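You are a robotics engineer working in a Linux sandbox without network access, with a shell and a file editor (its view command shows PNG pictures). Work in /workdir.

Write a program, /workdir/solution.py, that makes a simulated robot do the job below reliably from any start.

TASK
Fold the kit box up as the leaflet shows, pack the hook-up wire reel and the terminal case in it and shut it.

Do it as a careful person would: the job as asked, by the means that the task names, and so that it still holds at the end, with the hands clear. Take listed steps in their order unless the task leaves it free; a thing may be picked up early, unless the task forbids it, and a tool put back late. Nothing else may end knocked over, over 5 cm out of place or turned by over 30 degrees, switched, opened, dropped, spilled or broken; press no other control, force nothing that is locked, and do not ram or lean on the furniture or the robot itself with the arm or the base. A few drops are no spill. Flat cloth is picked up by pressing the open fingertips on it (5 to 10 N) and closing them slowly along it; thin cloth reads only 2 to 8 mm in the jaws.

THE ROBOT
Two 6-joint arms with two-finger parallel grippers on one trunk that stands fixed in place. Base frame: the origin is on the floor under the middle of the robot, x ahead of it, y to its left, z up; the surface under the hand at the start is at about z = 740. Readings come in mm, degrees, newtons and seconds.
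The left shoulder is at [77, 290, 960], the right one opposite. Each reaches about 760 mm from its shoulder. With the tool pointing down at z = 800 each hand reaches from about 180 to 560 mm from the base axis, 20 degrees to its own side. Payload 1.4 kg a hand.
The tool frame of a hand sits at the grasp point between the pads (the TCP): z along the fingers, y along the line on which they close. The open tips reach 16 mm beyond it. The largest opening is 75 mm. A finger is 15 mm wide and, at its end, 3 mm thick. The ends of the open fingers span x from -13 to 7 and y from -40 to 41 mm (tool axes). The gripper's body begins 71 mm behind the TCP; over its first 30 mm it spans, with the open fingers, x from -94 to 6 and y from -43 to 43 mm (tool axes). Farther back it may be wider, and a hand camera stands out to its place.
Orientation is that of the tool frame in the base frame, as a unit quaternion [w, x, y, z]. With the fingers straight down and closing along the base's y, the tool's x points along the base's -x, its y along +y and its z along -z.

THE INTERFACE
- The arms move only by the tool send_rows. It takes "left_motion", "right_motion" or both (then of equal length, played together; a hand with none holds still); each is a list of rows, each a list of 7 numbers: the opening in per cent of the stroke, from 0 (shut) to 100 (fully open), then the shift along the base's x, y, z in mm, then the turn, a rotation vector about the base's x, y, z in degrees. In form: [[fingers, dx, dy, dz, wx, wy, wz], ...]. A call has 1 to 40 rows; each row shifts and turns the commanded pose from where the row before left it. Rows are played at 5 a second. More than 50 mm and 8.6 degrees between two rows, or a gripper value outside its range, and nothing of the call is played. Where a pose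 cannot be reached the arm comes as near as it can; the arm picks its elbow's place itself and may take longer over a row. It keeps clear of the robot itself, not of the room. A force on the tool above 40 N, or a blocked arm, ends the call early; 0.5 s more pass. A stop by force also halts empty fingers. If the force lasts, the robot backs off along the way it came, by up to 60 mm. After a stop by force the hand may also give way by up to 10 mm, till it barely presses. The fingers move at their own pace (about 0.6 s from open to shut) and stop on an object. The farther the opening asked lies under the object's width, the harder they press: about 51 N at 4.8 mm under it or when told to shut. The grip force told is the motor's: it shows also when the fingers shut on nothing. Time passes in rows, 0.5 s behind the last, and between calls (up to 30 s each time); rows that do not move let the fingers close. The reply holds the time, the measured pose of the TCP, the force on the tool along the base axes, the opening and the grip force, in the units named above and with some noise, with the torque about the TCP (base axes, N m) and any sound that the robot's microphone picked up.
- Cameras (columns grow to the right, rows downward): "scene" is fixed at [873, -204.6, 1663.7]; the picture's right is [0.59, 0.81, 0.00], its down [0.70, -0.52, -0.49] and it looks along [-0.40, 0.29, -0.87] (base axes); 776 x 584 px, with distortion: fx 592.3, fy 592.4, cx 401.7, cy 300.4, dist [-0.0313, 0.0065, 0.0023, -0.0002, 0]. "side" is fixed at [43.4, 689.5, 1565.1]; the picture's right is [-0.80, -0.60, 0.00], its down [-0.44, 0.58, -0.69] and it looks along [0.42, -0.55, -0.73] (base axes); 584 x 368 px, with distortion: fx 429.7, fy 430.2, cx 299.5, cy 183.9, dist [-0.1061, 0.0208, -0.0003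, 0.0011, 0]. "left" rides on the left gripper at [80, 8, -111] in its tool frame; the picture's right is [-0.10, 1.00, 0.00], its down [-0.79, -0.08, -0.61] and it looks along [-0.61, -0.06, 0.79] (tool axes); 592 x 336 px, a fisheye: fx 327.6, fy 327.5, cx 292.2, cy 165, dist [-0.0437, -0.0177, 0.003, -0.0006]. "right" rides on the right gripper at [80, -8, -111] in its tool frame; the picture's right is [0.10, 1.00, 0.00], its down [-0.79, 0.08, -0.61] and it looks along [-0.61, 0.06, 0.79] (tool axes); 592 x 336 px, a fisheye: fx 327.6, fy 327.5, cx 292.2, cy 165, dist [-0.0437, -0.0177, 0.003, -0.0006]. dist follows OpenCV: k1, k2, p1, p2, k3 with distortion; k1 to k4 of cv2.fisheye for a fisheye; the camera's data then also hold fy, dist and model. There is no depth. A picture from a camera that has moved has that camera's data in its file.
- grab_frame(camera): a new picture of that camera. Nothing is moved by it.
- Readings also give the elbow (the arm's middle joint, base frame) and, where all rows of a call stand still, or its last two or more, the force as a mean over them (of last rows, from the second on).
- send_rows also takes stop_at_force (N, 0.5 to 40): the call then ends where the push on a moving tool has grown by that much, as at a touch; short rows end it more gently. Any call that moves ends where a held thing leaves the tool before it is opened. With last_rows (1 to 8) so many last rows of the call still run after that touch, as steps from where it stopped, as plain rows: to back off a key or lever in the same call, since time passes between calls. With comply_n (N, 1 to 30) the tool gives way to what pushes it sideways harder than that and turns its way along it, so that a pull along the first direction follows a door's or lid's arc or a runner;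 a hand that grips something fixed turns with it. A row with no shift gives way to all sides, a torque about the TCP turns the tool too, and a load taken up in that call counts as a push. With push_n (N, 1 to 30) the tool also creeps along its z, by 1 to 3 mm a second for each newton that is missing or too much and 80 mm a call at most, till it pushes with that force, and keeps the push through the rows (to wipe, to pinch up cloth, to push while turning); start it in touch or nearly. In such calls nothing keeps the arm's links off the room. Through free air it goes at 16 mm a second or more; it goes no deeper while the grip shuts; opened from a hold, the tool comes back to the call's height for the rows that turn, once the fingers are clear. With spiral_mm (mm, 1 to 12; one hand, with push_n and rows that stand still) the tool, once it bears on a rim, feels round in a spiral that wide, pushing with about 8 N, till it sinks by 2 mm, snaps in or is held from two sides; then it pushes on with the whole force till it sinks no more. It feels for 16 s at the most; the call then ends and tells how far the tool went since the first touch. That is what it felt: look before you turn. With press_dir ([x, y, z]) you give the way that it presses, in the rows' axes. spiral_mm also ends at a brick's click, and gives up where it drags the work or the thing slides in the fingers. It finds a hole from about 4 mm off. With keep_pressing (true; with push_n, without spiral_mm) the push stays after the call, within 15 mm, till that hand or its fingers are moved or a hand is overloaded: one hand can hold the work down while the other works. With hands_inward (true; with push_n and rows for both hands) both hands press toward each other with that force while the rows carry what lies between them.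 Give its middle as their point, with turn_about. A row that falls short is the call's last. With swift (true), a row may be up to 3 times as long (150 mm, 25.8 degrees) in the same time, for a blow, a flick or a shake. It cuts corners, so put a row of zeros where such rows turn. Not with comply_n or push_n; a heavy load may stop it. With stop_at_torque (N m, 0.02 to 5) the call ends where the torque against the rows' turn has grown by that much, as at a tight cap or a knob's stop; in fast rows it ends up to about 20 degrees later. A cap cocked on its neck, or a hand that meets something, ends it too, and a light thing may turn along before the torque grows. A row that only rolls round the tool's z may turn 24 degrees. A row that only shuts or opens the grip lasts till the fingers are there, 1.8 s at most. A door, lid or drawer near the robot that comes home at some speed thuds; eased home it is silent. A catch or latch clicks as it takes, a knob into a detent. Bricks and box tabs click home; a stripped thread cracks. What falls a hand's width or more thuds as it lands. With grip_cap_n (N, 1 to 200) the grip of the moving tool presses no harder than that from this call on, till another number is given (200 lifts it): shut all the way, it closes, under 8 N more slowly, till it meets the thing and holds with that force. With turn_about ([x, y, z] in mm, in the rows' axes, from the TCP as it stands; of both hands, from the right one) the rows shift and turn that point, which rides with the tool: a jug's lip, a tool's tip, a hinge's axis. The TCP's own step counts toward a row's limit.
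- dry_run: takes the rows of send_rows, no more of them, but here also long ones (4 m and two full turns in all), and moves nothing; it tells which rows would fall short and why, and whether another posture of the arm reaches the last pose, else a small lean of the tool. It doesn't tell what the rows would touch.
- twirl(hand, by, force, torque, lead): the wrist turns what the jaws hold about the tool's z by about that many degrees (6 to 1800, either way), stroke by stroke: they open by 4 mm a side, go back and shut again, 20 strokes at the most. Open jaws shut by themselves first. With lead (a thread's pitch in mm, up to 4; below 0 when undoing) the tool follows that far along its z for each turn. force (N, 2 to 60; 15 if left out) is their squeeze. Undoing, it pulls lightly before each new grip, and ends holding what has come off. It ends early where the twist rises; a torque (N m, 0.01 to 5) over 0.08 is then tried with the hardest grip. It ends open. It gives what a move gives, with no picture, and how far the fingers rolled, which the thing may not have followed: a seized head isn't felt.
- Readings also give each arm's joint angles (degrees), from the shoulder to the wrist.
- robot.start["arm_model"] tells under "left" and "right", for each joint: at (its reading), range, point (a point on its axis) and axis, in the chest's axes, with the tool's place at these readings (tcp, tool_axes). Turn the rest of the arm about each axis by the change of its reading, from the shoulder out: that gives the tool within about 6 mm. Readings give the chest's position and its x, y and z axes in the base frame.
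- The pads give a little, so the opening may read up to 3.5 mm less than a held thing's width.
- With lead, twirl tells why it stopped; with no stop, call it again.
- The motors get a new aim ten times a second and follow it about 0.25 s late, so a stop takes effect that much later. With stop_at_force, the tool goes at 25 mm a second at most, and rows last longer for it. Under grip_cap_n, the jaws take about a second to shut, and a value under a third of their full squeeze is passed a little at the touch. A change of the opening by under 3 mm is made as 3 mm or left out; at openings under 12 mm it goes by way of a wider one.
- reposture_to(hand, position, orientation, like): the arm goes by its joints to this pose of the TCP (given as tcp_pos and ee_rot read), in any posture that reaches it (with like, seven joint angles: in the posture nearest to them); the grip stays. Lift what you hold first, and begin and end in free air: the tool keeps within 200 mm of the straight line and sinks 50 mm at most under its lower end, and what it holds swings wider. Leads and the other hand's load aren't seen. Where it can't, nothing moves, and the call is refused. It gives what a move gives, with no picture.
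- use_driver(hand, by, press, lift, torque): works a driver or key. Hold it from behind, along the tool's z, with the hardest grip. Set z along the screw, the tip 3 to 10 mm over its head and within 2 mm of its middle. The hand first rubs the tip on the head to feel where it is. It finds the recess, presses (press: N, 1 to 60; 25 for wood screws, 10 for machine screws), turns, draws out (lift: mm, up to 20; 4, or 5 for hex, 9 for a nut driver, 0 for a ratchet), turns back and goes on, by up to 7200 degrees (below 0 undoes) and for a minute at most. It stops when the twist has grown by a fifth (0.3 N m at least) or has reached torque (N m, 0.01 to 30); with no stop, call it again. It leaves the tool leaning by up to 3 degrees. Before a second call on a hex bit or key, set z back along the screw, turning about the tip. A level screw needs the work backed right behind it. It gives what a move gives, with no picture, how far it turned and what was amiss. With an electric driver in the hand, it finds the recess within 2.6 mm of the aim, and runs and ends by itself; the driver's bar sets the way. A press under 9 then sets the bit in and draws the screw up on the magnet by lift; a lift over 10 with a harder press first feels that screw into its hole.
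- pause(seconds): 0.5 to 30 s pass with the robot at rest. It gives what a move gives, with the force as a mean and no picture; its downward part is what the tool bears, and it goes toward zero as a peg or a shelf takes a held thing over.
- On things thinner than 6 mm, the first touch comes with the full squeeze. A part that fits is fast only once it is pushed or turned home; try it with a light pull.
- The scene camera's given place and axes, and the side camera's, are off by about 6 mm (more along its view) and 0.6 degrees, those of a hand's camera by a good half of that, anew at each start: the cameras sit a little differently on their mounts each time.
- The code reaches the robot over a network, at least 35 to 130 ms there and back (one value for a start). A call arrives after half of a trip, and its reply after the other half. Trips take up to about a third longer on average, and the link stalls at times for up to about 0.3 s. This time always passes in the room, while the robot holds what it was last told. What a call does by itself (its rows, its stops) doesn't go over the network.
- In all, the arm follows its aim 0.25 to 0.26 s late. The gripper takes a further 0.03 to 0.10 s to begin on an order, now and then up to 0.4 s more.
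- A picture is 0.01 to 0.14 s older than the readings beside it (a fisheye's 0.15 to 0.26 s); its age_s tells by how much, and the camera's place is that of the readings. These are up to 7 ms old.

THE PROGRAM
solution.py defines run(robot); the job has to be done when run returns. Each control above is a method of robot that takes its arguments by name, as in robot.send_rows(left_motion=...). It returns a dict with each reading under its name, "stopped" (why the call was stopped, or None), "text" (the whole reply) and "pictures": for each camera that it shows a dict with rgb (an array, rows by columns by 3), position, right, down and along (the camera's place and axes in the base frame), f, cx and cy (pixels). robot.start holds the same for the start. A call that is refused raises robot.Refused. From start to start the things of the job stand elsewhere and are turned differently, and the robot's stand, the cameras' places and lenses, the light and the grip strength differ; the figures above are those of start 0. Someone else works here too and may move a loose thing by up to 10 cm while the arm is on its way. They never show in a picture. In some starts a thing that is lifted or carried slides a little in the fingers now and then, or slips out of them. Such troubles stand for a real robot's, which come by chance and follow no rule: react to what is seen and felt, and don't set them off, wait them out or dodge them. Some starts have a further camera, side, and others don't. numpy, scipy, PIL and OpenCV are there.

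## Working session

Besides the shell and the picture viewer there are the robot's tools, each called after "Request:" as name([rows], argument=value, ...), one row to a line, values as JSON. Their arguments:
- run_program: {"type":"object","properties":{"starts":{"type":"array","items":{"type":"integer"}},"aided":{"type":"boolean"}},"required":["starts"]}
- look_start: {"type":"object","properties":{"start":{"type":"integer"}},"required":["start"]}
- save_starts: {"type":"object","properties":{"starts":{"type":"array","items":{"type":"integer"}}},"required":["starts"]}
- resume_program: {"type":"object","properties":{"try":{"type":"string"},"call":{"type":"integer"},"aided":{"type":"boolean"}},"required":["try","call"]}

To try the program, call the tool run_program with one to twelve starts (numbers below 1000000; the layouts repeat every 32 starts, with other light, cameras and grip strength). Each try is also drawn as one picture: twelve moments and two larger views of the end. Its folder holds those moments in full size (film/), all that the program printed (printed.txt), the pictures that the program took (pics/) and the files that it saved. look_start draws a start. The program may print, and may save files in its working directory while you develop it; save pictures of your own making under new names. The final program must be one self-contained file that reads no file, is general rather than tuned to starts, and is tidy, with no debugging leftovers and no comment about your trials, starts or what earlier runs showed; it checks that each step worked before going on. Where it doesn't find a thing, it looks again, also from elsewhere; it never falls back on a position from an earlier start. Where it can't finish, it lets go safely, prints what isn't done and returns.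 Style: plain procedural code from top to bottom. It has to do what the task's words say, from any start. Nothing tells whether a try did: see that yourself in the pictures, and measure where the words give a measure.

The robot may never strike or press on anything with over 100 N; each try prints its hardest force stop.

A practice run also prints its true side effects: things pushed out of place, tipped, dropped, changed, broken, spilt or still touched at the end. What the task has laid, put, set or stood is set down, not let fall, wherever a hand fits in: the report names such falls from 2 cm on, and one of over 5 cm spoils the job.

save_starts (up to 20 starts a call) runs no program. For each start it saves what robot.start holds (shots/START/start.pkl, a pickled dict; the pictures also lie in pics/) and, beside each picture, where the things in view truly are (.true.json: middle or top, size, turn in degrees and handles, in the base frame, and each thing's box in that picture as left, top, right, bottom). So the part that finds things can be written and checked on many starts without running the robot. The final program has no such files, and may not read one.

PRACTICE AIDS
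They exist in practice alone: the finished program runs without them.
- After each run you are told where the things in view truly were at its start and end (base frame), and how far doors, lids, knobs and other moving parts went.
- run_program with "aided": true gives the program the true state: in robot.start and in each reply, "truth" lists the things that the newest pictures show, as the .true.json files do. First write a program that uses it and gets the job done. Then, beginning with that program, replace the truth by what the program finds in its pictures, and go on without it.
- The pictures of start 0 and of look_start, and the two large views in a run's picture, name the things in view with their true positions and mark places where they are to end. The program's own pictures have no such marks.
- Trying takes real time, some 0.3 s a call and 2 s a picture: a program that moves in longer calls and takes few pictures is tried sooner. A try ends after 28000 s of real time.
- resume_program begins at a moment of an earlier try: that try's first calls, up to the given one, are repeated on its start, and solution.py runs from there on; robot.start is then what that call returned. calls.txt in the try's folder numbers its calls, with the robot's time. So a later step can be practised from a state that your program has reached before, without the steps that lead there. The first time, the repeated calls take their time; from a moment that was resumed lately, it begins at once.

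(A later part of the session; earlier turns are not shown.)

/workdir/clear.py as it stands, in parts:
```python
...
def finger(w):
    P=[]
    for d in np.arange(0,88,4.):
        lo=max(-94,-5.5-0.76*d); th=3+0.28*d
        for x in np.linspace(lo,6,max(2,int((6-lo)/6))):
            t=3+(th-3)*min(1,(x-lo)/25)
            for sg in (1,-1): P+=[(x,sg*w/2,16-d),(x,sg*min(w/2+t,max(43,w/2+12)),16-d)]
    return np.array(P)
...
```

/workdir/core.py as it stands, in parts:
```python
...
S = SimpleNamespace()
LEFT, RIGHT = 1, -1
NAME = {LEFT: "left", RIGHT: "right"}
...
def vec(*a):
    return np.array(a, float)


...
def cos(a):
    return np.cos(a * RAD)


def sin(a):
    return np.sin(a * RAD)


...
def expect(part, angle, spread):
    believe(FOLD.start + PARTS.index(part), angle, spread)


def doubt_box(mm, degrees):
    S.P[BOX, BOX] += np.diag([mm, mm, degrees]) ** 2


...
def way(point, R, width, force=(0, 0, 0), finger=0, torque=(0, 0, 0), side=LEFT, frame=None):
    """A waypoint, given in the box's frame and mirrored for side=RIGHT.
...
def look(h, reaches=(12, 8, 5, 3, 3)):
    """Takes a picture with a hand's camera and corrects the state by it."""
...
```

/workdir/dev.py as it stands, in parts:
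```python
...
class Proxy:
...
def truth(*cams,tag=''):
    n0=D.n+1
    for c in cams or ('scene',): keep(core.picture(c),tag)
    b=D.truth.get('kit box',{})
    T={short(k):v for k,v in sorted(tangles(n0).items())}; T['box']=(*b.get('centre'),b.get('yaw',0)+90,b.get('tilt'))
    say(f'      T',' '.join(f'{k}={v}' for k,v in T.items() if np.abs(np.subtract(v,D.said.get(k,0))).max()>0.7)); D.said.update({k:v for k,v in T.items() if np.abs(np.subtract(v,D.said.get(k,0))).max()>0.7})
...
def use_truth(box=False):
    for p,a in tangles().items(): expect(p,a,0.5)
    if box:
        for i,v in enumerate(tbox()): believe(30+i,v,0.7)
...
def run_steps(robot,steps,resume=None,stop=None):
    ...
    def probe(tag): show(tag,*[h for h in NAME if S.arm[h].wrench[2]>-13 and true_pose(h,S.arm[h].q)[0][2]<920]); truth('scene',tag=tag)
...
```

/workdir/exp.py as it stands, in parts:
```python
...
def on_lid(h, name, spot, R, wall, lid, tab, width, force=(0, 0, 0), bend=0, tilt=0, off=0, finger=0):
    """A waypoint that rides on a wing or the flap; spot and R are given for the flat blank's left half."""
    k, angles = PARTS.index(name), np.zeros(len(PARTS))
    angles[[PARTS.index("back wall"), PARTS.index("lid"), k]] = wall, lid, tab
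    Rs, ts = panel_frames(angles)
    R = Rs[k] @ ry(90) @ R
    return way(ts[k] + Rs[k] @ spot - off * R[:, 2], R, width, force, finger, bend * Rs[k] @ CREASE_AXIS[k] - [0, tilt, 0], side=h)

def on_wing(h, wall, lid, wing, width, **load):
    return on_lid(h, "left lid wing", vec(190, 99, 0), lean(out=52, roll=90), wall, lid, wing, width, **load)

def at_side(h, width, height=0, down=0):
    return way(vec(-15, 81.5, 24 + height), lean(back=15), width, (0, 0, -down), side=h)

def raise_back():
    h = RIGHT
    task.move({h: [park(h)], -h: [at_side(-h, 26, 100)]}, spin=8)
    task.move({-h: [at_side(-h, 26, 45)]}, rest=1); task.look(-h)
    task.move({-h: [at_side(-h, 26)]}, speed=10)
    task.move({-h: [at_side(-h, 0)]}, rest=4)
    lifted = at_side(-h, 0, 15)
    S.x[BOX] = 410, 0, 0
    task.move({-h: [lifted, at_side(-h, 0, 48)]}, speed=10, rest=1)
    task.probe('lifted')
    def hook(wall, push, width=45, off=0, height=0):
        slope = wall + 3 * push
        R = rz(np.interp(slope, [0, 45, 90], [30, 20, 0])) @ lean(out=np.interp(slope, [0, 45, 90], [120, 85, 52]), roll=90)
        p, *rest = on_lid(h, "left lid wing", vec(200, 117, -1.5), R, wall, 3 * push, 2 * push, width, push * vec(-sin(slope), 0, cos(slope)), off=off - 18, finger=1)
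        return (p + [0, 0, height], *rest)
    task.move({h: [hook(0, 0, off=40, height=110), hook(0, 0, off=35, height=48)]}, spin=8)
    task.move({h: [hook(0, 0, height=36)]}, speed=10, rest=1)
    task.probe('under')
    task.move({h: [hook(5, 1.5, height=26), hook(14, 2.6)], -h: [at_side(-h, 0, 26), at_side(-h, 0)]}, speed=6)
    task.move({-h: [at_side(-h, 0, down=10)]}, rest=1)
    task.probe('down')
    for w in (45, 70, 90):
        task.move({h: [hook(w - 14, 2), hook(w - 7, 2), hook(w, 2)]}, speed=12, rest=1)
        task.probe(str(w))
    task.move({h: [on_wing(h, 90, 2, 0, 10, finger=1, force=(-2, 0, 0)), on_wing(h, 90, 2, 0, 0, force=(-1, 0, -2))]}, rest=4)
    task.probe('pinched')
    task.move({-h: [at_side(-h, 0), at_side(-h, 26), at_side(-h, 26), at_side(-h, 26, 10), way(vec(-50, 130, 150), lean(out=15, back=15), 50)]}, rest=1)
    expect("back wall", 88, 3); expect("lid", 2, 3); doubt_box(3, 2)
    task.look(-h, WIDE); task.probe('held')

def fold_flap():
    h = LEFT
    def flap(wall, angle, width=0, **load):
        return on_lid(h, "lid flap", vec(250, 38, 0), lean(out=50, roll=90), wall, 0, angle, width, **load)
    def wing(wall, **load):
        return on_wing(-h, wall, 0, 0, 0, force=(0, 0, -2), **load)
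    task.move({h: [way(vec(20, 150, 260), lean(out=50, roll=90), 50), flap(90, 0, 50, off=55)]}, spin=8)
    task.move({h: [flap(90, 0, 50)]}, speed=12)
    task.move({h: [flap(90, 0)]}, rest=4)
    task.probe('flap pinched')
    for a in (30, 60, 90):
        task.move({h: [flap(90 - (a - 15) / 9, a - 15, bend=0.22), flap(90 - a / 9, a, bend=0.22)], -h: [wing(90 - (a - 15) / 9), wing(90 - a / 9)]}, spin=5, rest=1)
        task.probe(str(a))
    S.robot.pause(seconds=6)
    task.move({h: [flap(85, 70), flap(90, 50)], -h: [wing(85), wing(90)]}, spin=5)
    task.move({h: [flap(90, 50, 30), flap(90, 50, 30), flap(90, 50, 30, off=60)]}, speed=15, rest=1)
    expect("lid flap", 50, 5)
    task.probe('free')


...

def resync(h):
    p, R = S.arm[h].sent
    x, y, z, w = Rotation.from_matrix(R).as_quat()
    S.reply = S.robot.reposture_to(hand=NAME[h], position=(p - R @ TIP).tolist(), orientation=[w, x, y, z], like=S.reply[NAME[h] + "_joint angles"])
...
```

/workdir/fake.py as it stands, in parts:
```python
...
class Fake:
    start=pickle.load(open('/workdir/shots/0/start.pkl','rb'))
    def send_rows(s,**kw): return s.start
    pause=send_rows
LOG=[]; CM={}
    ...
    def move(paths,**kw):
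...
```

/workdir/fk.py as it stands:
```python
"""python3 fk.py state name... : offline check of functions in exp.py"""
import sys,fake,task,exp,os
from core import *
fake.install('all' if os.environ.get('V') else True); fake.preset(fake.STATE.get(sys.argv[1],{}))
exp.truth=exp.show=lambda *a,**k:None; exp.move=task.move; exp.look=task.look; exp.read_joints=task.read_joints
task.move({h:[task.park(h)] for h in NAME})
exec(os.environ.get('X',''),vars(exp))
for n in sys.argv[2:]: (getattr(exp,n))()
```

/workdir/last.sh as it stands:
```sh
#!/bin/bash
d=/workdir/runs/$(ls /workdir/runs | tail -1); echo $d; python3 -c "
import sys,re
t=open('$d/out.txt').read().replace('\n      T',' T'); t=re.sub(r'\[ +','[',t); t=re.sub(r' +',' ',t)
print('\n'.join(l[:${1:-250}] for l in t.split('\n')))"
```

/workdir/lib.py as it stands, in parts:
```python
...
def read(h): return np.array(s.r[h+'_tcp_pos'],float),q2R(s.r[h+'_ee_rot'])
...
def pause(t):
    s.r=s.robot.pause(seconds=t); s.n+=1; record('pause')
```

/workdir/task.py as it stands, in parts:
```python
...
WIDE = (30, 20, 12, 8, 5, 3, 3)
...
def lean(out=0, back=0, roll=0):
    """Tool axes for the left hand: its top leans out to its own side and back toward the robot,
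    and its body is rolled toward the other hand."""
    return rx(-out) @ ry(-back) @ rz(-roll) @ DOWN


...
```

```bash
cd /workdir && ./last.sh 330
```

```text
/workdir/runs/038_start0
[301] sync l: tip[-19.3 146.7 164.3] lag[-5.1 3.2 -6.5] F[-0.6 -0.2 -1.1] w36.0
[302] sync r: tip[-13.7 -123.8 174.9] lag[-0.2 1.9 2.8] F[1.7 0.6 1. ] w36.0 T fw=89.4 iw=88.9 lbe=87.8 lfe=89.6 llw=48.4 ls=91.4 l=50.9 lf=52.0 rbe=85.5 rfe=89.6 rlw=49.9 rs=89.2 wt=90.3 box=(396.0, -12.0, 741.0, -1.0, 0)
== checkpoint sync call 306 t=484.2 cpu=1
[307] beside l: tip[79.3 115.3 120.9] lag[-0.3 -0.4 -0.8] F[-1. 0.3 0.2] w0.0 r: tip[79.2 -115.4 120.6] lag[0.2 -0.3 -1.1] F[-3.3 -0.8 0. ] w0.0 T bw=42.4
[309] (np.float64(40.8), np.float64(50.9), 100, 5.3) l: tip[70. 68.2 122.9] lag[-1.4 -7.4 1.5] F[-2. 4.4 -1.1] w0.0 r: tip[72.8 -65.5 123.8] lag[1.4 10.1 2.3] F[-1.4 -4.6 0.1] w0.0 T bw=40.5 l=48.6 rlw=131.5 box=(391.0, -61.0, 744.0, 20.0, 2)
[311] (60, 50, 100, 5.3, 1.2) l: tip[26.1 65. 115.5] lag[-6.7 -10.6 -1.7] F[0.5 1.5 0. ] w0.0 r: tip[34. -60.2 121.3] lag[1.1 15.3 4.1] F[1.8 -1.6 -0.1] w0.0 T bw=43.8 l=67.0 lf=46.7 rlw=68.0 box=(410.0, -69.0, 754.0, 34.0, 9)
[313] (70, 56, 100, 5.3, 1.3) l: tip[4.9 56.5 106.1] lag[-2.1 -19.1 4.1] F[1.7 -0.7 -0.6] w0.0 r: tip[3.8 -55.6 105.2] lag[-3.3 20. 3.2] F[1.1 1.5 0.6] w0.0 T bw=45.7 l=58.0 lf=48.5 box=(385.0, -66.0, 741.0, 46.0, 0)
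[315] (78, 60, 100, 5.3, 1.3) l: tip[-11.4 56.2 92.7] lag[-2.1 -19.4 5.8] F[1.1 -0.7 -0.7] w0.0 r: tip[-12.3 -56.6 91.1] lag[-3.1 19. 4.3] F[1.4 -0.3 0.2] w0.0 T bw=44.6 lf=51.5 box=(382.0, -72.0, 741.0, 53.0, 0)
[317] (86, 67, 98, 5.3, 1.4) l: tip[-25.6 56.6 69. ] lag[-2.7 -20.2 4.9] F[-0.8 -0. 1.2] w0.0 r: tip[-27.1 -57.3 67.9] lag[-4.2 19.4 3.8] F[0.2 -0.2 0.3] w0.0 T l=55.4 box=(379.0, -79.0, 741.0, 58.0, 0)
[319] free l: tip[-26.2 106.6 63.2] lag[-3.2 0.1 -0.9] F[0.9 -0.3 -0.5] w0.0 r: tip[-23.5 -106.1 64. ] lag[-0.6 0.4 -0.1] F[1.9 1.1 -1.3] w0.0 T bw=42.9 l=51.2
== checkpoint tuck_wings call 321 t=500.9 cpu=1
```

```bash
cd /workdir
python3 - <<'E'
s=open('exp.py').read()
a=s.index('def fold_flap'); b=s.index('def resync')
s=s[:a]+'''WALL, LID = 56, 42

def clamp(h, wall, lid, wing, push=0, spare=0, off=0, width=None):
    """The near fingertip on a wing's outer face and the far finger behind the lid."""
    tip = vec(114.5 + 72, 77 + 29 * cos(wing) + 4 * sin(wing), 29 * sin(wing) - 1.5 * cos(wing))
    width = max(0, tip[2] + 1.5 + spare) if width is None else width
    return on_lid(h, "lid", tip, lean(out=55, roll=90), wall, lid, lid, width, (0, -push, 0), off=off, finger=-1)

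def fold_wing(h, held):
    task.move({h: [on_wing(h, WALL, LID, a, 0, force=(0, 0, -1.5), bend=0.16) for a in np.linspace(0, 105, 8)[1:]]}, spin=5, rest=1)
    task.probe('twisted')
    task.move({h: [on_wing(h, WALL, LID, a, 0) for a in (88, 70, 52)]}, spin=6)
    task.move({h: [on_wing(h, WALL, LID, 52, 24, off=d) for d in (0, 0, 35)]}, speed=15)
    task.move({h: [clamp(h, WALL, LID, 52, spare=10, off=40), clamp(h, WALL, LID, 52, spare=10, off=14)]}, spin=8, rest=1)
    task.probe('regrip')
    for stage in ([(52, 0.5, 8), (70, 2, 6), (90, 3.5, 5)], [(110, 3.5, 3), (125, 2.5, 0)], [(140, 1.5, 0), (155, 0.5, 0)]):
        task.move({h: [clamp(h, WALL, LID, *s) for s in stage], -h: [held(force=(0, -s[1], -1.5)) for s in stage]}, speed=5, rest=1)
        task.probe(str(stage[-1]))
    task.move({h: [clamp(h, WALL, LID, 170, width=8), clamp(h, WALL, LID, 176, width=0)], -h: [held()] * 2}, rest=4)
    task.probe('squeezed')

def fold_wings():
    h = LEFT
    task.move({h: [way(vec(40, 190, 190), lean(out=52, roll=90), 50), on_wing(h, 88, 2, 0, 50, off=55)]}, spin=8)
    task.move({h: [on_wing(h, 88, 2, 0, 50)]}, speed=12)
    task.move({h: [on_wing(h, 88, 2, 0, 0)]}, rest=4)
    task.probe('both')
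    for stages in (((80, 15), (70, 35)), ((64, 55), (58, 76))):
        task.move({h: [on_wing(h, *s, 0, 0, force=(0.3, 0, -3.5), tilt=0.1) for s in stages] for h in NAME}, speed=10, spin=5, rest=1)
        task.probe(str(stages[-1]))
    S.robot.pause(seconds=6)
    task.move({h: [on_wing(h, WALL, a, 0, 0) for a in (60, LID)] for h in NAME}, speed=10, spin=5, rest=1)
    task.probe('rest')
    fold_wing(LEFT, lambda force=(0, 0, -1.5): on_wing(RIGHT, WALL, LID, 0, 0, force=force))
    fold_wing(RIGHT, lambda force=(0, 0, -1.5): clamp(LEFT, WALL, LID, 176, -force[1], width=0))

def unclamp(h):
    task.move({h: [clamp(h, WALL, LID, a, spare=3) for a in (160, 140, 120, 100)] + [clamp(h, WALL, LID, 95, spare=14, off=d) for d in (10, 60)]}, speed=10, rest=1)

def fold_flap():
    h = LEFT
    unclamp(h); task.probe('unclamped')
    def flap(share, angle, width=0, **load):
        return on_lid(h, "lid flap", vec(250, 32, 0), lean(out=50, roll=90), WALL, LID - 18 * share, angle, width, **load)
    def lid(share):
        return clamp(-h, WALL, LID - 18 * share, 176, width=0)
    task.move({h: [flap(0, 0, 50, off=90), flap(0, 0, 50, off=50)]}, spin=8)
    task.move({h: [flap(0, 0, 50)]}, speed=12)
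    task.move({h: [flap(0, 0)]}, rest=4)
    task.probe('flap pinched')
    task.move({h: [flap(t, 90 * t, bend=0.22) for t in np.linspace(0, 1, 7)[1:]], -h: [lid(t) for t in np.linspace(0, 1, 7)[1:]]}, spin=5, rest=1)
    task.probe('90')
    S.robot.pause(seconds=6)
    task.move({h: [flap(0.5, 70), flap(0, 52)], -h: [lid(0.5), lid(0)]}, spin=5)
    task.move({h: [flap(0, 52, 30, off=d) for d in (0, 0, 0, 70)]}, speed=15, rest=1)
    unclamp(-h)
    for p, a in (("back wall", 52), ("lid", 44), ("left lid wing", 100), ("right lid wing", 100), ("lid flap", 52)): expect(p, a, 6)
    task.probe('free')
    task.move({h: [way(vec(-40, 130, 200), lean(out=10, back=25), 75, side=h)] for h in NAME}, spin=8, rest=1)
    doubt_box(5, 3)
    for h in NAME: task.look(h, WIDE)

'''+s[b:]
s=s.replace("way(vec(-15, 81.5, 24 + height), lean(back=15)","way(vec(-28, 81.5, 24 + height), lean(back=20)")
s=s.replace('''def raise_back():
    h = RIGHT
''','''def raise_back():
    h = RIGHT
    for k in NAME: resync(k)
''')
open('exp.py','w').write(s)
s=open('fake.py').read().replace("    pause=send_rows","    pause=reposture_to=send_rows"); open('fake.py','w').write(s)
s=open('clear.py').read().replace("-5.5-0.76*d","-5.5-0.76*d-0.25*max(0,d-20)"); open('clear.py','w').write(s)
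E
X="S.x[BOX]=346,3,0" python3 fk.py raise_back raise_back fold_wings fold_flap
cat > solution.py <<'E'
import sys; sys.path.insert(0,'/workdir')
from dev import *
import task, exp
hook(task)
def fixb(): truth('scene'); use_truth(True)
def run(robot):
    run_steps(robot,[fixb,exp.raise_back,exp.fold_wings,exp.fold_flap],resume=('034_start0','near','fixb'))
E
```

```text
raise_back:120 gap (265, 'w5', 'finger') lim (48, 'l', 3) low (96, 'cam') box (53, 'body', 'front wall') plat (39, 'cam')
raise_back:121 gap (267, 'w5', 'finger') lim (48, 'l', 3) low (96, 'cam') box (53, 'body', 'front wall') plat (39, 'cam')
fold_wing:162 gap (85, 'finger', 'finger') lim (37, 'l', 5) low (100, 'cam') box (5, 'body', 'left lid wing') plat (291, 'body')
fold_wing:162 gap (75, 'finger', 'finger') lim (37, 'l', 5) low (100, 'cam') box (5, 'body', 'left lid wing') plat (291, 'body')
fold_wing:162 gap (78, 'finger', 'finger') lim (38, 'l', 5) low (100, 'cam') box (5, 'body', 'left lid wing') plat (291, 'body')
fold_wing:164 gap (86, 'finger', 'finger') lim (39, 'l', 5) low (100, 'cam') box (5, 'body', 'left lid wing') plat (292, 'body')
unclamp:183 gap (94, 'finger', 'finger') lim (34, 'l', 5) low (99, 'cam') box (9, 'body', 'left lid wing') plat (284, 'finger')
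fold_flap:196 gap (87, 'finger', 'finger') lim (33, 'r', 5) low (98, 'cam') box (6, 'body', 'right lid wing') plat (281, 'fore')
fold_flap:199 gap (79, 'finger', 'finger') lim (34, 'r', 5) low (99, 'cam') box (5, 'body', 'right lid wing') plat (292, 'fore')
unclamp:183 gap (156, 'finger', 'finger') lim (34, 'r', 5) low (99, 'cam') box (9, 'body', 'right lid wing') plat (284, 'finger')
```

Request:
resume_program(try="034_start0", call=239, aided=true)

```text
start 0: the program ran to its end; ended at 501 s after 82 calls; force stops 0; side effects: none; picture: runs/039_start0/film.png
truly, at the start (base frame, mm): kit box middle [400.0, -46.0, 741.0], turned -103.0 degrees; hook-up wire reel middle [387.0, -248.0, 749.0], turned -128.0 degrees; kit box inside top [401.0, -46.0, 743.0], turned -103.0 degrees; terminal case middle [378.0, 189.0, 749.0], turned -97.0 degrees; kit box right front ear middle [287.0, -129.0, 741.0], turned to -0.0 degrees (shut 90.0, open 0.0); kit box left front ear middle [333.0, 77.0, 741.0], turned to -0.0 degrees (shut 90.0, open 0.0); kit box right side middle [377.0, -149.0, 741.0], turned to -0.0 degrees (shut 90.0, open 0.0); kit box front wall middle [311.0, -26.0, 741.0], turned to -0.0 degrees (shut 90.0, open 0.0); kit box wall top middle [284.0, -20.0, 741.0], turned to -0.0 degrees (shut 90.0, open 0.0); kit box inner wall middle [258.0, -14.0, 741.0], turned to 0.0 degrees (shut 90.0, open 0.0); kit box left side middle [423.0, 57.0, 741.0], turned to -0.0 degrees (shut 90.0, open 0.0); kit box right back ear middle [465.0, -169.0, 741.0], turned to 0.0 degrees (shut 90.0, open 0.0); kit box back wall middle [488.0, -66.0, 741.0], turned to -0.0 degrees (shut 90.0, open 0.0); kit box left back ear middle [511.0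, 37.0, 741.0], turned to 0.0 degrees (shut 90.0, open 0.0); kit box right lid wing middle [554.0, -178.0, 741.0], turned to 0.0 degrees (shut 90.0, open 0.0); kit box lid middle [572.0, -84.0, 741.0], turned to -0.0 degrees (shut 90.0, open 0.0)
truly, at the end (base frame, mm): kit box middle [399.0, -31.0, 741.0], turned -95.0 degrees; hook-up wire reel middle [387.0, -248.0, 749.0], turned -128.0 degrees; kit box inside top [401.0, -31.0, 743.0], turned -95.0 degrees; terminal case middle [378.0, 189.0, 749.0], turned -97.0 degrees; kit box right lid wing middle [477.0, -126.0, 839.0], turned to 48.0 degrees (shut 90.0, open 0.0); kit box lid flap middle [495.0, -39.0, 918.0], turned to -0.4 degrees (shut 90.0, open 0.0); kit box left lid wing middle [491.0, 50.0, 839.0], turned to 51.3 degrees (shut 90.0, open 0.0); kit box right side middle [393.0, -113.0, 766.0], turned to 89.2 degrees (shut 90.0, open 0.0); kit box wall top middle [336.0, -26.0, 790.0], turned to 90.3 degrees (shut 90.0, open 0.0); kit box lid middle [498.0, -39.0, 837.0], turned to 47.5 degrees (shut 90.0, open 0.0); kit box left side middle [406.0, 50.0, 766.0], turned to 90.8 degrees (shut 90.0, open 0.0); kit box inner wall middle [340.0, -26.0, 766.0], turned to 88.9 degrees (shut 90.0, open 0.0); kit box front wall middle [332.0, -26.0, 766.0], turned to 89.4 degrees (shut 90.0, open 0.0); kit box right back ear middle [460.0, -91.0, 766.0], turned to 85.7 degrees (shut 90.0, open 0.0); kit box left back ear middle [468.0, 18.0, 765.0], turned to 87.4 degrees (shut 90.0, open 0.0); kit box back wall middle [483.0, -38.0, 758.0], turned to 44.4 degrees (shut 90.0, open 0.0)
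truly, parts that move: kit box right front ear turns from 90 (shut) to 0 (open) degrees: -0 at the start, -0 to 89.6 on the way, 89.6 at the end; kit box left front ear turns from 90 (shut) to 0 (open) degrees: -0 at the start, -0 to -0 on the way, -0 at the end; kit box right side turns from 90 (shut) to 0 (open) degrees: -0 at the start, -0 to 89.2 on the way, 89.2 at the end; kit box front wall turns from 90 (shut) to 0 (open) degrees: -0 at the start, -0 to 89.4 on the way, 89.4 at the end; kit box wall top turns from 90 (shut) to 0 (open) degrees: -0 at the start, -0 to 90.4 on the way, 90.3 at the end; kit box inner wall turns from 90 (shut) to 0 (open) degrees: 0 at the start, 0 to 88.9 on the way, 88.9 at the end; kit box left side turns from 90 (shut) to 0 (open) degrees: -0 at the start, -0 to 91.3 on the way, 90.8 at the end; kit box right back ear turns from 90 (shut) to 0 (open) degrees: 0 at the start, 0 to 90 on the way, 85.7 at the end
```

```bash
cd /workdir && ./last.sh 300
```

```text
/workdir/runs/039_start0
 T fw=89.4 iw=88.8 lbe=83.7 ls=89.2 rbe=84.7 rfe=89.6 rs=89.2 wt=90.4 box=(346.0, 2.0, 742.0, 0.0, 0)
== checkpoint fixb call 240 t=374.1 cpu=1
[245] look l 123/227 box [345.9 2.3 0.1] err [-0.1 0.3 0.1] 
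[248] lifted l: tip[-30.5 83.4 68.8] lag[-2.5 1.9 -3.2] F[-1.8 1. 0.6] w2.2 T box=(409.0, 2.0, 787.0, -1.0, 1)
[251] under l: tip[-30. 83.4 68.9] lag[-2. 1.9 -3.1] F[-1.8 0.5 -1.1] w2.2 r: tip[208.3 -92.3 47.2] lag[-0.7 -0.1 -0.5] F[-2.7 -0.2 1.3] w44.0 T box=(409.0, 2.0, 787.0, 0.0, 1)
[254] down l: tip[-28.8 81.6 20.9] lag[-0.8 0.1 -3.1] F[-0.4 -1. 11.6] w2.2 r: tip[194.8 -90.1 63.8] lag[3.3 0.3 5.7] F[1.6 0.1 -2.3] w44.0 T bw=11.8 ls=91.3 l=9.3 rlw=3.6 box=(412.0, 2.0, 744.0, 0.0, 2)
[256] 45 l: tip[-28.7 81.8 20.8] lag[-0.7 0.3 -3.2] F[-0.9 0.3 12.6] w2.2 r: tip[142.4 -96.1 110.5] lag[2.2 -3.8 1. ] F[1.8 -1.5 -1.1] w44.0 T bw=38.2 lbe=87.3 l=12.0 rlw=4.9
[258] 70 l: tip[-28.8 81.8 20.8] lag[-0.8 0.3 -3.2] F[-1.3 1.3 12.5] w2.2 r: tip[79.2 -97.8 126.3] lag[-2.5 -0.4 0. ] F[3.4 -1.2 0.1] w44.0 T bw=68.9 lbe=88.7 l=9.8 rbe=88.0
[260] 90 l: tip[-28.8 81.7 20.8] lag[-0.8 0.2 -3.2] F[-0.8 -0.3 12.2] w2.2 r: tip[32.8 -100.4 118.9] lag[-3.4 0.9 -2.1] F[2.8 -0.9 -0.2] w44.0 T bw=90.5 lbe=90.0 rbe=90.0 rlw=6.1 box=(411.0, 2.0, 743.0, -1.0, 1)
[262] pinched l: tip[-29. 81.8 20.8] lag[-1. 0.3 -3.2] F[0.3 0.2 12.3] w2.2 r: tip[64.2 -102.1 122.8] lag[0.2 -3.1 -2.1] F[-1.2 -0.5 0.6] w2.2 T bw=86.4 l=5.4 lf=-1.2 rbe=89.3 rlw=-0.7 box=(409.0, 1.0, 743.0, -2.0, 1)
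[265] look l 90/259 box [408.2 0.2 -3.2] err [2.2 -2.8 -0.2] ls=89~0/91.0 rbe=85~0/89.2 bw=87~2/85.3 l=1~2/5.7 rlw=0~0/-2.0 lf=0~0/-1.2
[265] held l: tip[-54.7 127.6 151. ] lag[0.5 0.6 1. ] F[1.1 -0.6 -0.5] w49.9 r: tip[69.2 -98.4 122.8] lag[-2. -3. -2.] F[-1. 0.3 2. ] w2.2 T bw=85.3 rlw=-2.0 box=(406.0, 3.0, 743.0, -3.0, 1)
== checkpoint raise_back call 266 t=408.0 cpu=1
[269] both l: tip[67.3 99.1 123.6] lag[-0.9 0.1 -1.2] F[0.6 0.6 1.8] w2.2 r: tip[67.2 -98.4 122.1] lag[-4. -3. -2.8] F[-0.4 -0. 2.7] w2.2 T bw=83.9 lbe=89.3 l=6.4 rlw=-3.0 box=(404.0, 5.0, 743.0, -4.0, 1)
[271] (70, 35) l: tip[63.7 99.6 118.4] lag[0.3 0.6 -1. ] F[1.1 0.4 2.1] w2.2 r: tip[63.3 -101.2 115.2] lag[-0.2 -2.2 -4.3] F[1.2 -1. 1.5] w2.2 T bw=66.6 lbe=88.6 l=38.1 rbe=87.8 rlw=-0.5 box=(404.0, 5.0, 742.0, -4.0, 1)
[273] (58, 76) l: tip[39.9 98.9 94.2] lag[0.4 -0.1 -2.3] F[1.8 0.4 3.3] w2.2 r: tip[39.2 -102. 91.4] lag[-0.4 -3. -5. ] F[-0.2 -1.3 2.2] w2.2 T bw=51.8 l=82.2 rbe=86.5 rlw=-1.6 box=(401.0, 6.0, 741.0, -5.0, 0)
[276] rest l: tip[81.5 99.3 115. ] lag[-1.3 0.3 -0.9] F[-0.5 -0.5 0.7] w2.2 r: tip[82. -99.9 112.9] lag[-0.9 -0.9 -3.1] F[-1.6 1.7 -0.3] w2.2 T bw=49.4 lbe=87.8 l=47.4 rlw=0.1 box=(403.0, 5.0, 744.0, -4.0, 1)
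[278] twisted l: tip[62. 72.8 110.6] lag[0.1 1.5 -2.4] F[-2. 3.1 2.4] w2.2 r: tip[84.2 -103.8 110.9] lag[1.4 -4.8 -5. ] F[-0.4 -1.9 0.4] w2.2 T bw=44.9 llw=102.5 l=53.5 rbe=85.8 rlw=3.0 box=(400.0, -6.0, 744.0, -1.0, 2)
[282] regrip l: tip[77.1 110. 120.3] lag[0. 0.5 0.6] F[0. -0.1 0.4] w34.1 r: tip[83.9 -102.4 112.8] lag[1. -3.4 -3.2] F[-1.4 -0.3 0.1] w2.2 T bw=46.9 llw=48.3 l=50.0 box=(400.0, -4.0, 744.0, -1.0, 2)
[284] (90, 3.5, 5) l: tip[74.6 85.5 111.9] lag[2.4 4.5 1. ] F[0.5 5.5 0.1] w34.1 r: tip[79.2 -99.9 111. ] lag[-3.7 -0.9 -5. ] F[-0.8 -5.1 -0.1] w2.2 T bw=46.1 llw=51.8 rlw=8.5 box=(384.0, -10.0, 744.0, 5.0, 2)
[286] (125, 2.5, 0) l: tip[76.9 79.7 106.5] lag[4.9 16.1 -4.4] F[0.9 6.7 -0.3] w25.7 r: tip[80. -105.5 108.7] lag[-2.9 -6.5 -7.3] F[0.4 -5.7 1. ] w2.2 T bw=38.0 lbe=87.0 l=58.0 rlw=7.2 box=(382.0, -14.0, 745.0, 3.0, 2)
[288] (155, 0.5, 0) l: tip[81.8 73. 102.9] lag[4.4 20.6 -8.7] F[-1. 5.5 0.4] w15.2 r: tip[79.9 -110.1 106.6] lag[-3. -11.1 -9.4] F[-0.2 -4. 1.5] w2.2 T bw=35.0 l=61.2 rlw=5.2 box=(384.0, -16.0, 746.0, 0.0, 3)
[290] squeezed l: tip[81.9 69.2 103.8] lag[2.1 20.8 -8.3] F[-0.6 5. -0.6] w0.0 r: tip[80.5 -111.2 106.7] lag[-2.4 -12.2 -9.3] F[-0.6 -4.7 1.5] w2.2 T llw=53.8 l=60.2 rlw=3.4 box=(388.0, -14.0, 745.0, -2.0, 2)
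[292] twisted l: tip[83.4 64.6 105.3] lag[3.5 16.3 -6.8] F[1.3 3.7 0.4] w0.0 r: tip[57.9 -81.3 103.3] lag[-3.9 -10. -9.8] F[-0.9 -3.9 0.4] w2.2 T bw=36.1 llw=52.2 rlw=108.2 box=(391.0, -18.0, 744.0, -1.0, 1)
[296] regrip l: tip[78.9 53.7 108.2] lag[-1. 5.4 -3.8] F[-0.2 0.2 -0.7] w0.0 r: tip[76.9 -109.9 118.3] lag[-0.2 -0.4 -1.4] F[-0.1 0.5 0.2] w34.1 T bw=40.6 llw=51.4 l=45.8 rlw=49.4 box=(379.0, -33.0, 741.0, 2.0, 0)
[298] (90, 3.5, 5) l: tip[73.7 36.7 115.1] lag[-6.2 -11.7 3.1] F[0.1 0.3 -0.1] w0.0 r: tip[69.1 -68.3 115.8] lag[-3.1 12.7 4.8] F[1.8 -0. -0.4] w34.1 T bw=43.6 l=47.5 rlw=48.0 box=(375.0, -43.0, 742.0, 0.0, 0)
[300] (125, 2.5, 0) l: tip[74.1 37.2 114.9] lag[-5.7 -11.1 2.8] F[0.4 0.4 -1.2] w0.0 r: tip[71.8 -55.3 117.1] lag[-0.1 8.3 6.2] F[-1.5 -1.2 1.2] w26.4 T bw=42.9 l=48.3 box=(375.0, -43.0, 741.0, 1.0, 0)
[302] (155, 0.5, 0) l: tip[76. 41.7 113.8] lag[-3.9 -6.7 1.8] F[0.3 -0.3 0.9] w0.0 r: tip[79. -50.3 114.5] lag[1.7 2.2 2.8] F[-1.6 -2.1 0.4] w15.2 T bw=40.0 l=50.8 box=(375.0, -42.0, 741.0, 3.0, 0)
[304] squeezed l: tip[79.5 46.2 112.6] lag[-0.4 -2.2 0.6] F[0.8 -0.5 0. ] w0.0 r: tip[75.9 -47.7 113.2] lag[-4. 0.7 1.2] F[-0.4 -1.5 1.3] w2.8 T bw=38.3 l=59.1 rbe=85.1 box=(387.0, -31.0, 741.0, -1.0, 0)
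== checkpoint fold_wings call 305 t=469.4 cpu=2
[306] unclamped l: tip[70.5 128.7 144. ] lag[-1.4 1.1 -1.6] F[0.6 -0.7 -1.2] w44.3 r: tip[73.4 -45.9 113.2] lag[-6.5 2.4 1.1] F[-1.3 -0.2 0.4] w2.8 T box=(383.0, -27.0, 741.0, -2.0, 0)
[310] flap pinched l: tip[70.1 32.2 174. ] lag[-4.4 0.2 -1.4] F[-1.3 0.6 0.9] w1.9 r: tip[77. -45.9 113.6] lag[-2.9 2.5 1.6] F[1.8 0.6 0.1] w2.8 T box=(389.0, -25.0, 742.0, -4.0, 0)
[312] !! ['stopped in row 18 (left hand): the held thing left the tool; the commanded pose is now the measured one']
[312] 90 l: tip[101.5 29.7 169.7] lag[0. 0. 0.] F[0.9 -0.1 1.7] w0.0 r: tip[107. -50.8 113.3] lag[0. 0. 0.] F[-2.2 -1.4 -0.4] w2.2 T bw=36.4 l=45.8 box=(395.0, -34.0, 743.0, -3.0, 1)
[317] free r: tip[71.6 -128.9 143.7] lag[-0.3 -1.3 -1.9] F[-0.2 1. -1.1] w44.6 T bw=44.4 l=47.5 lf=-0.4 box=(399.0, -31.0, 741.0, -5.0, 0)
[320] look l 30/188 box [406.7 -6.3 -11.2] err [7.7 24.7 -6.2] lbe=84~0/87.4 rbe=89~0/85.7 bw=59~3/? l=45~3/47.5 llw=92~2/51.3 rlw=97~3/48.0 lf=52~6/-0.4
[321] look r 3/215 box [407.3 -7.1 -11. ] err [8.3 23.9 -6. ] bw=58~1/44.4
== checkpoint fold_flap call 321 t=500.9 cpu=3
```

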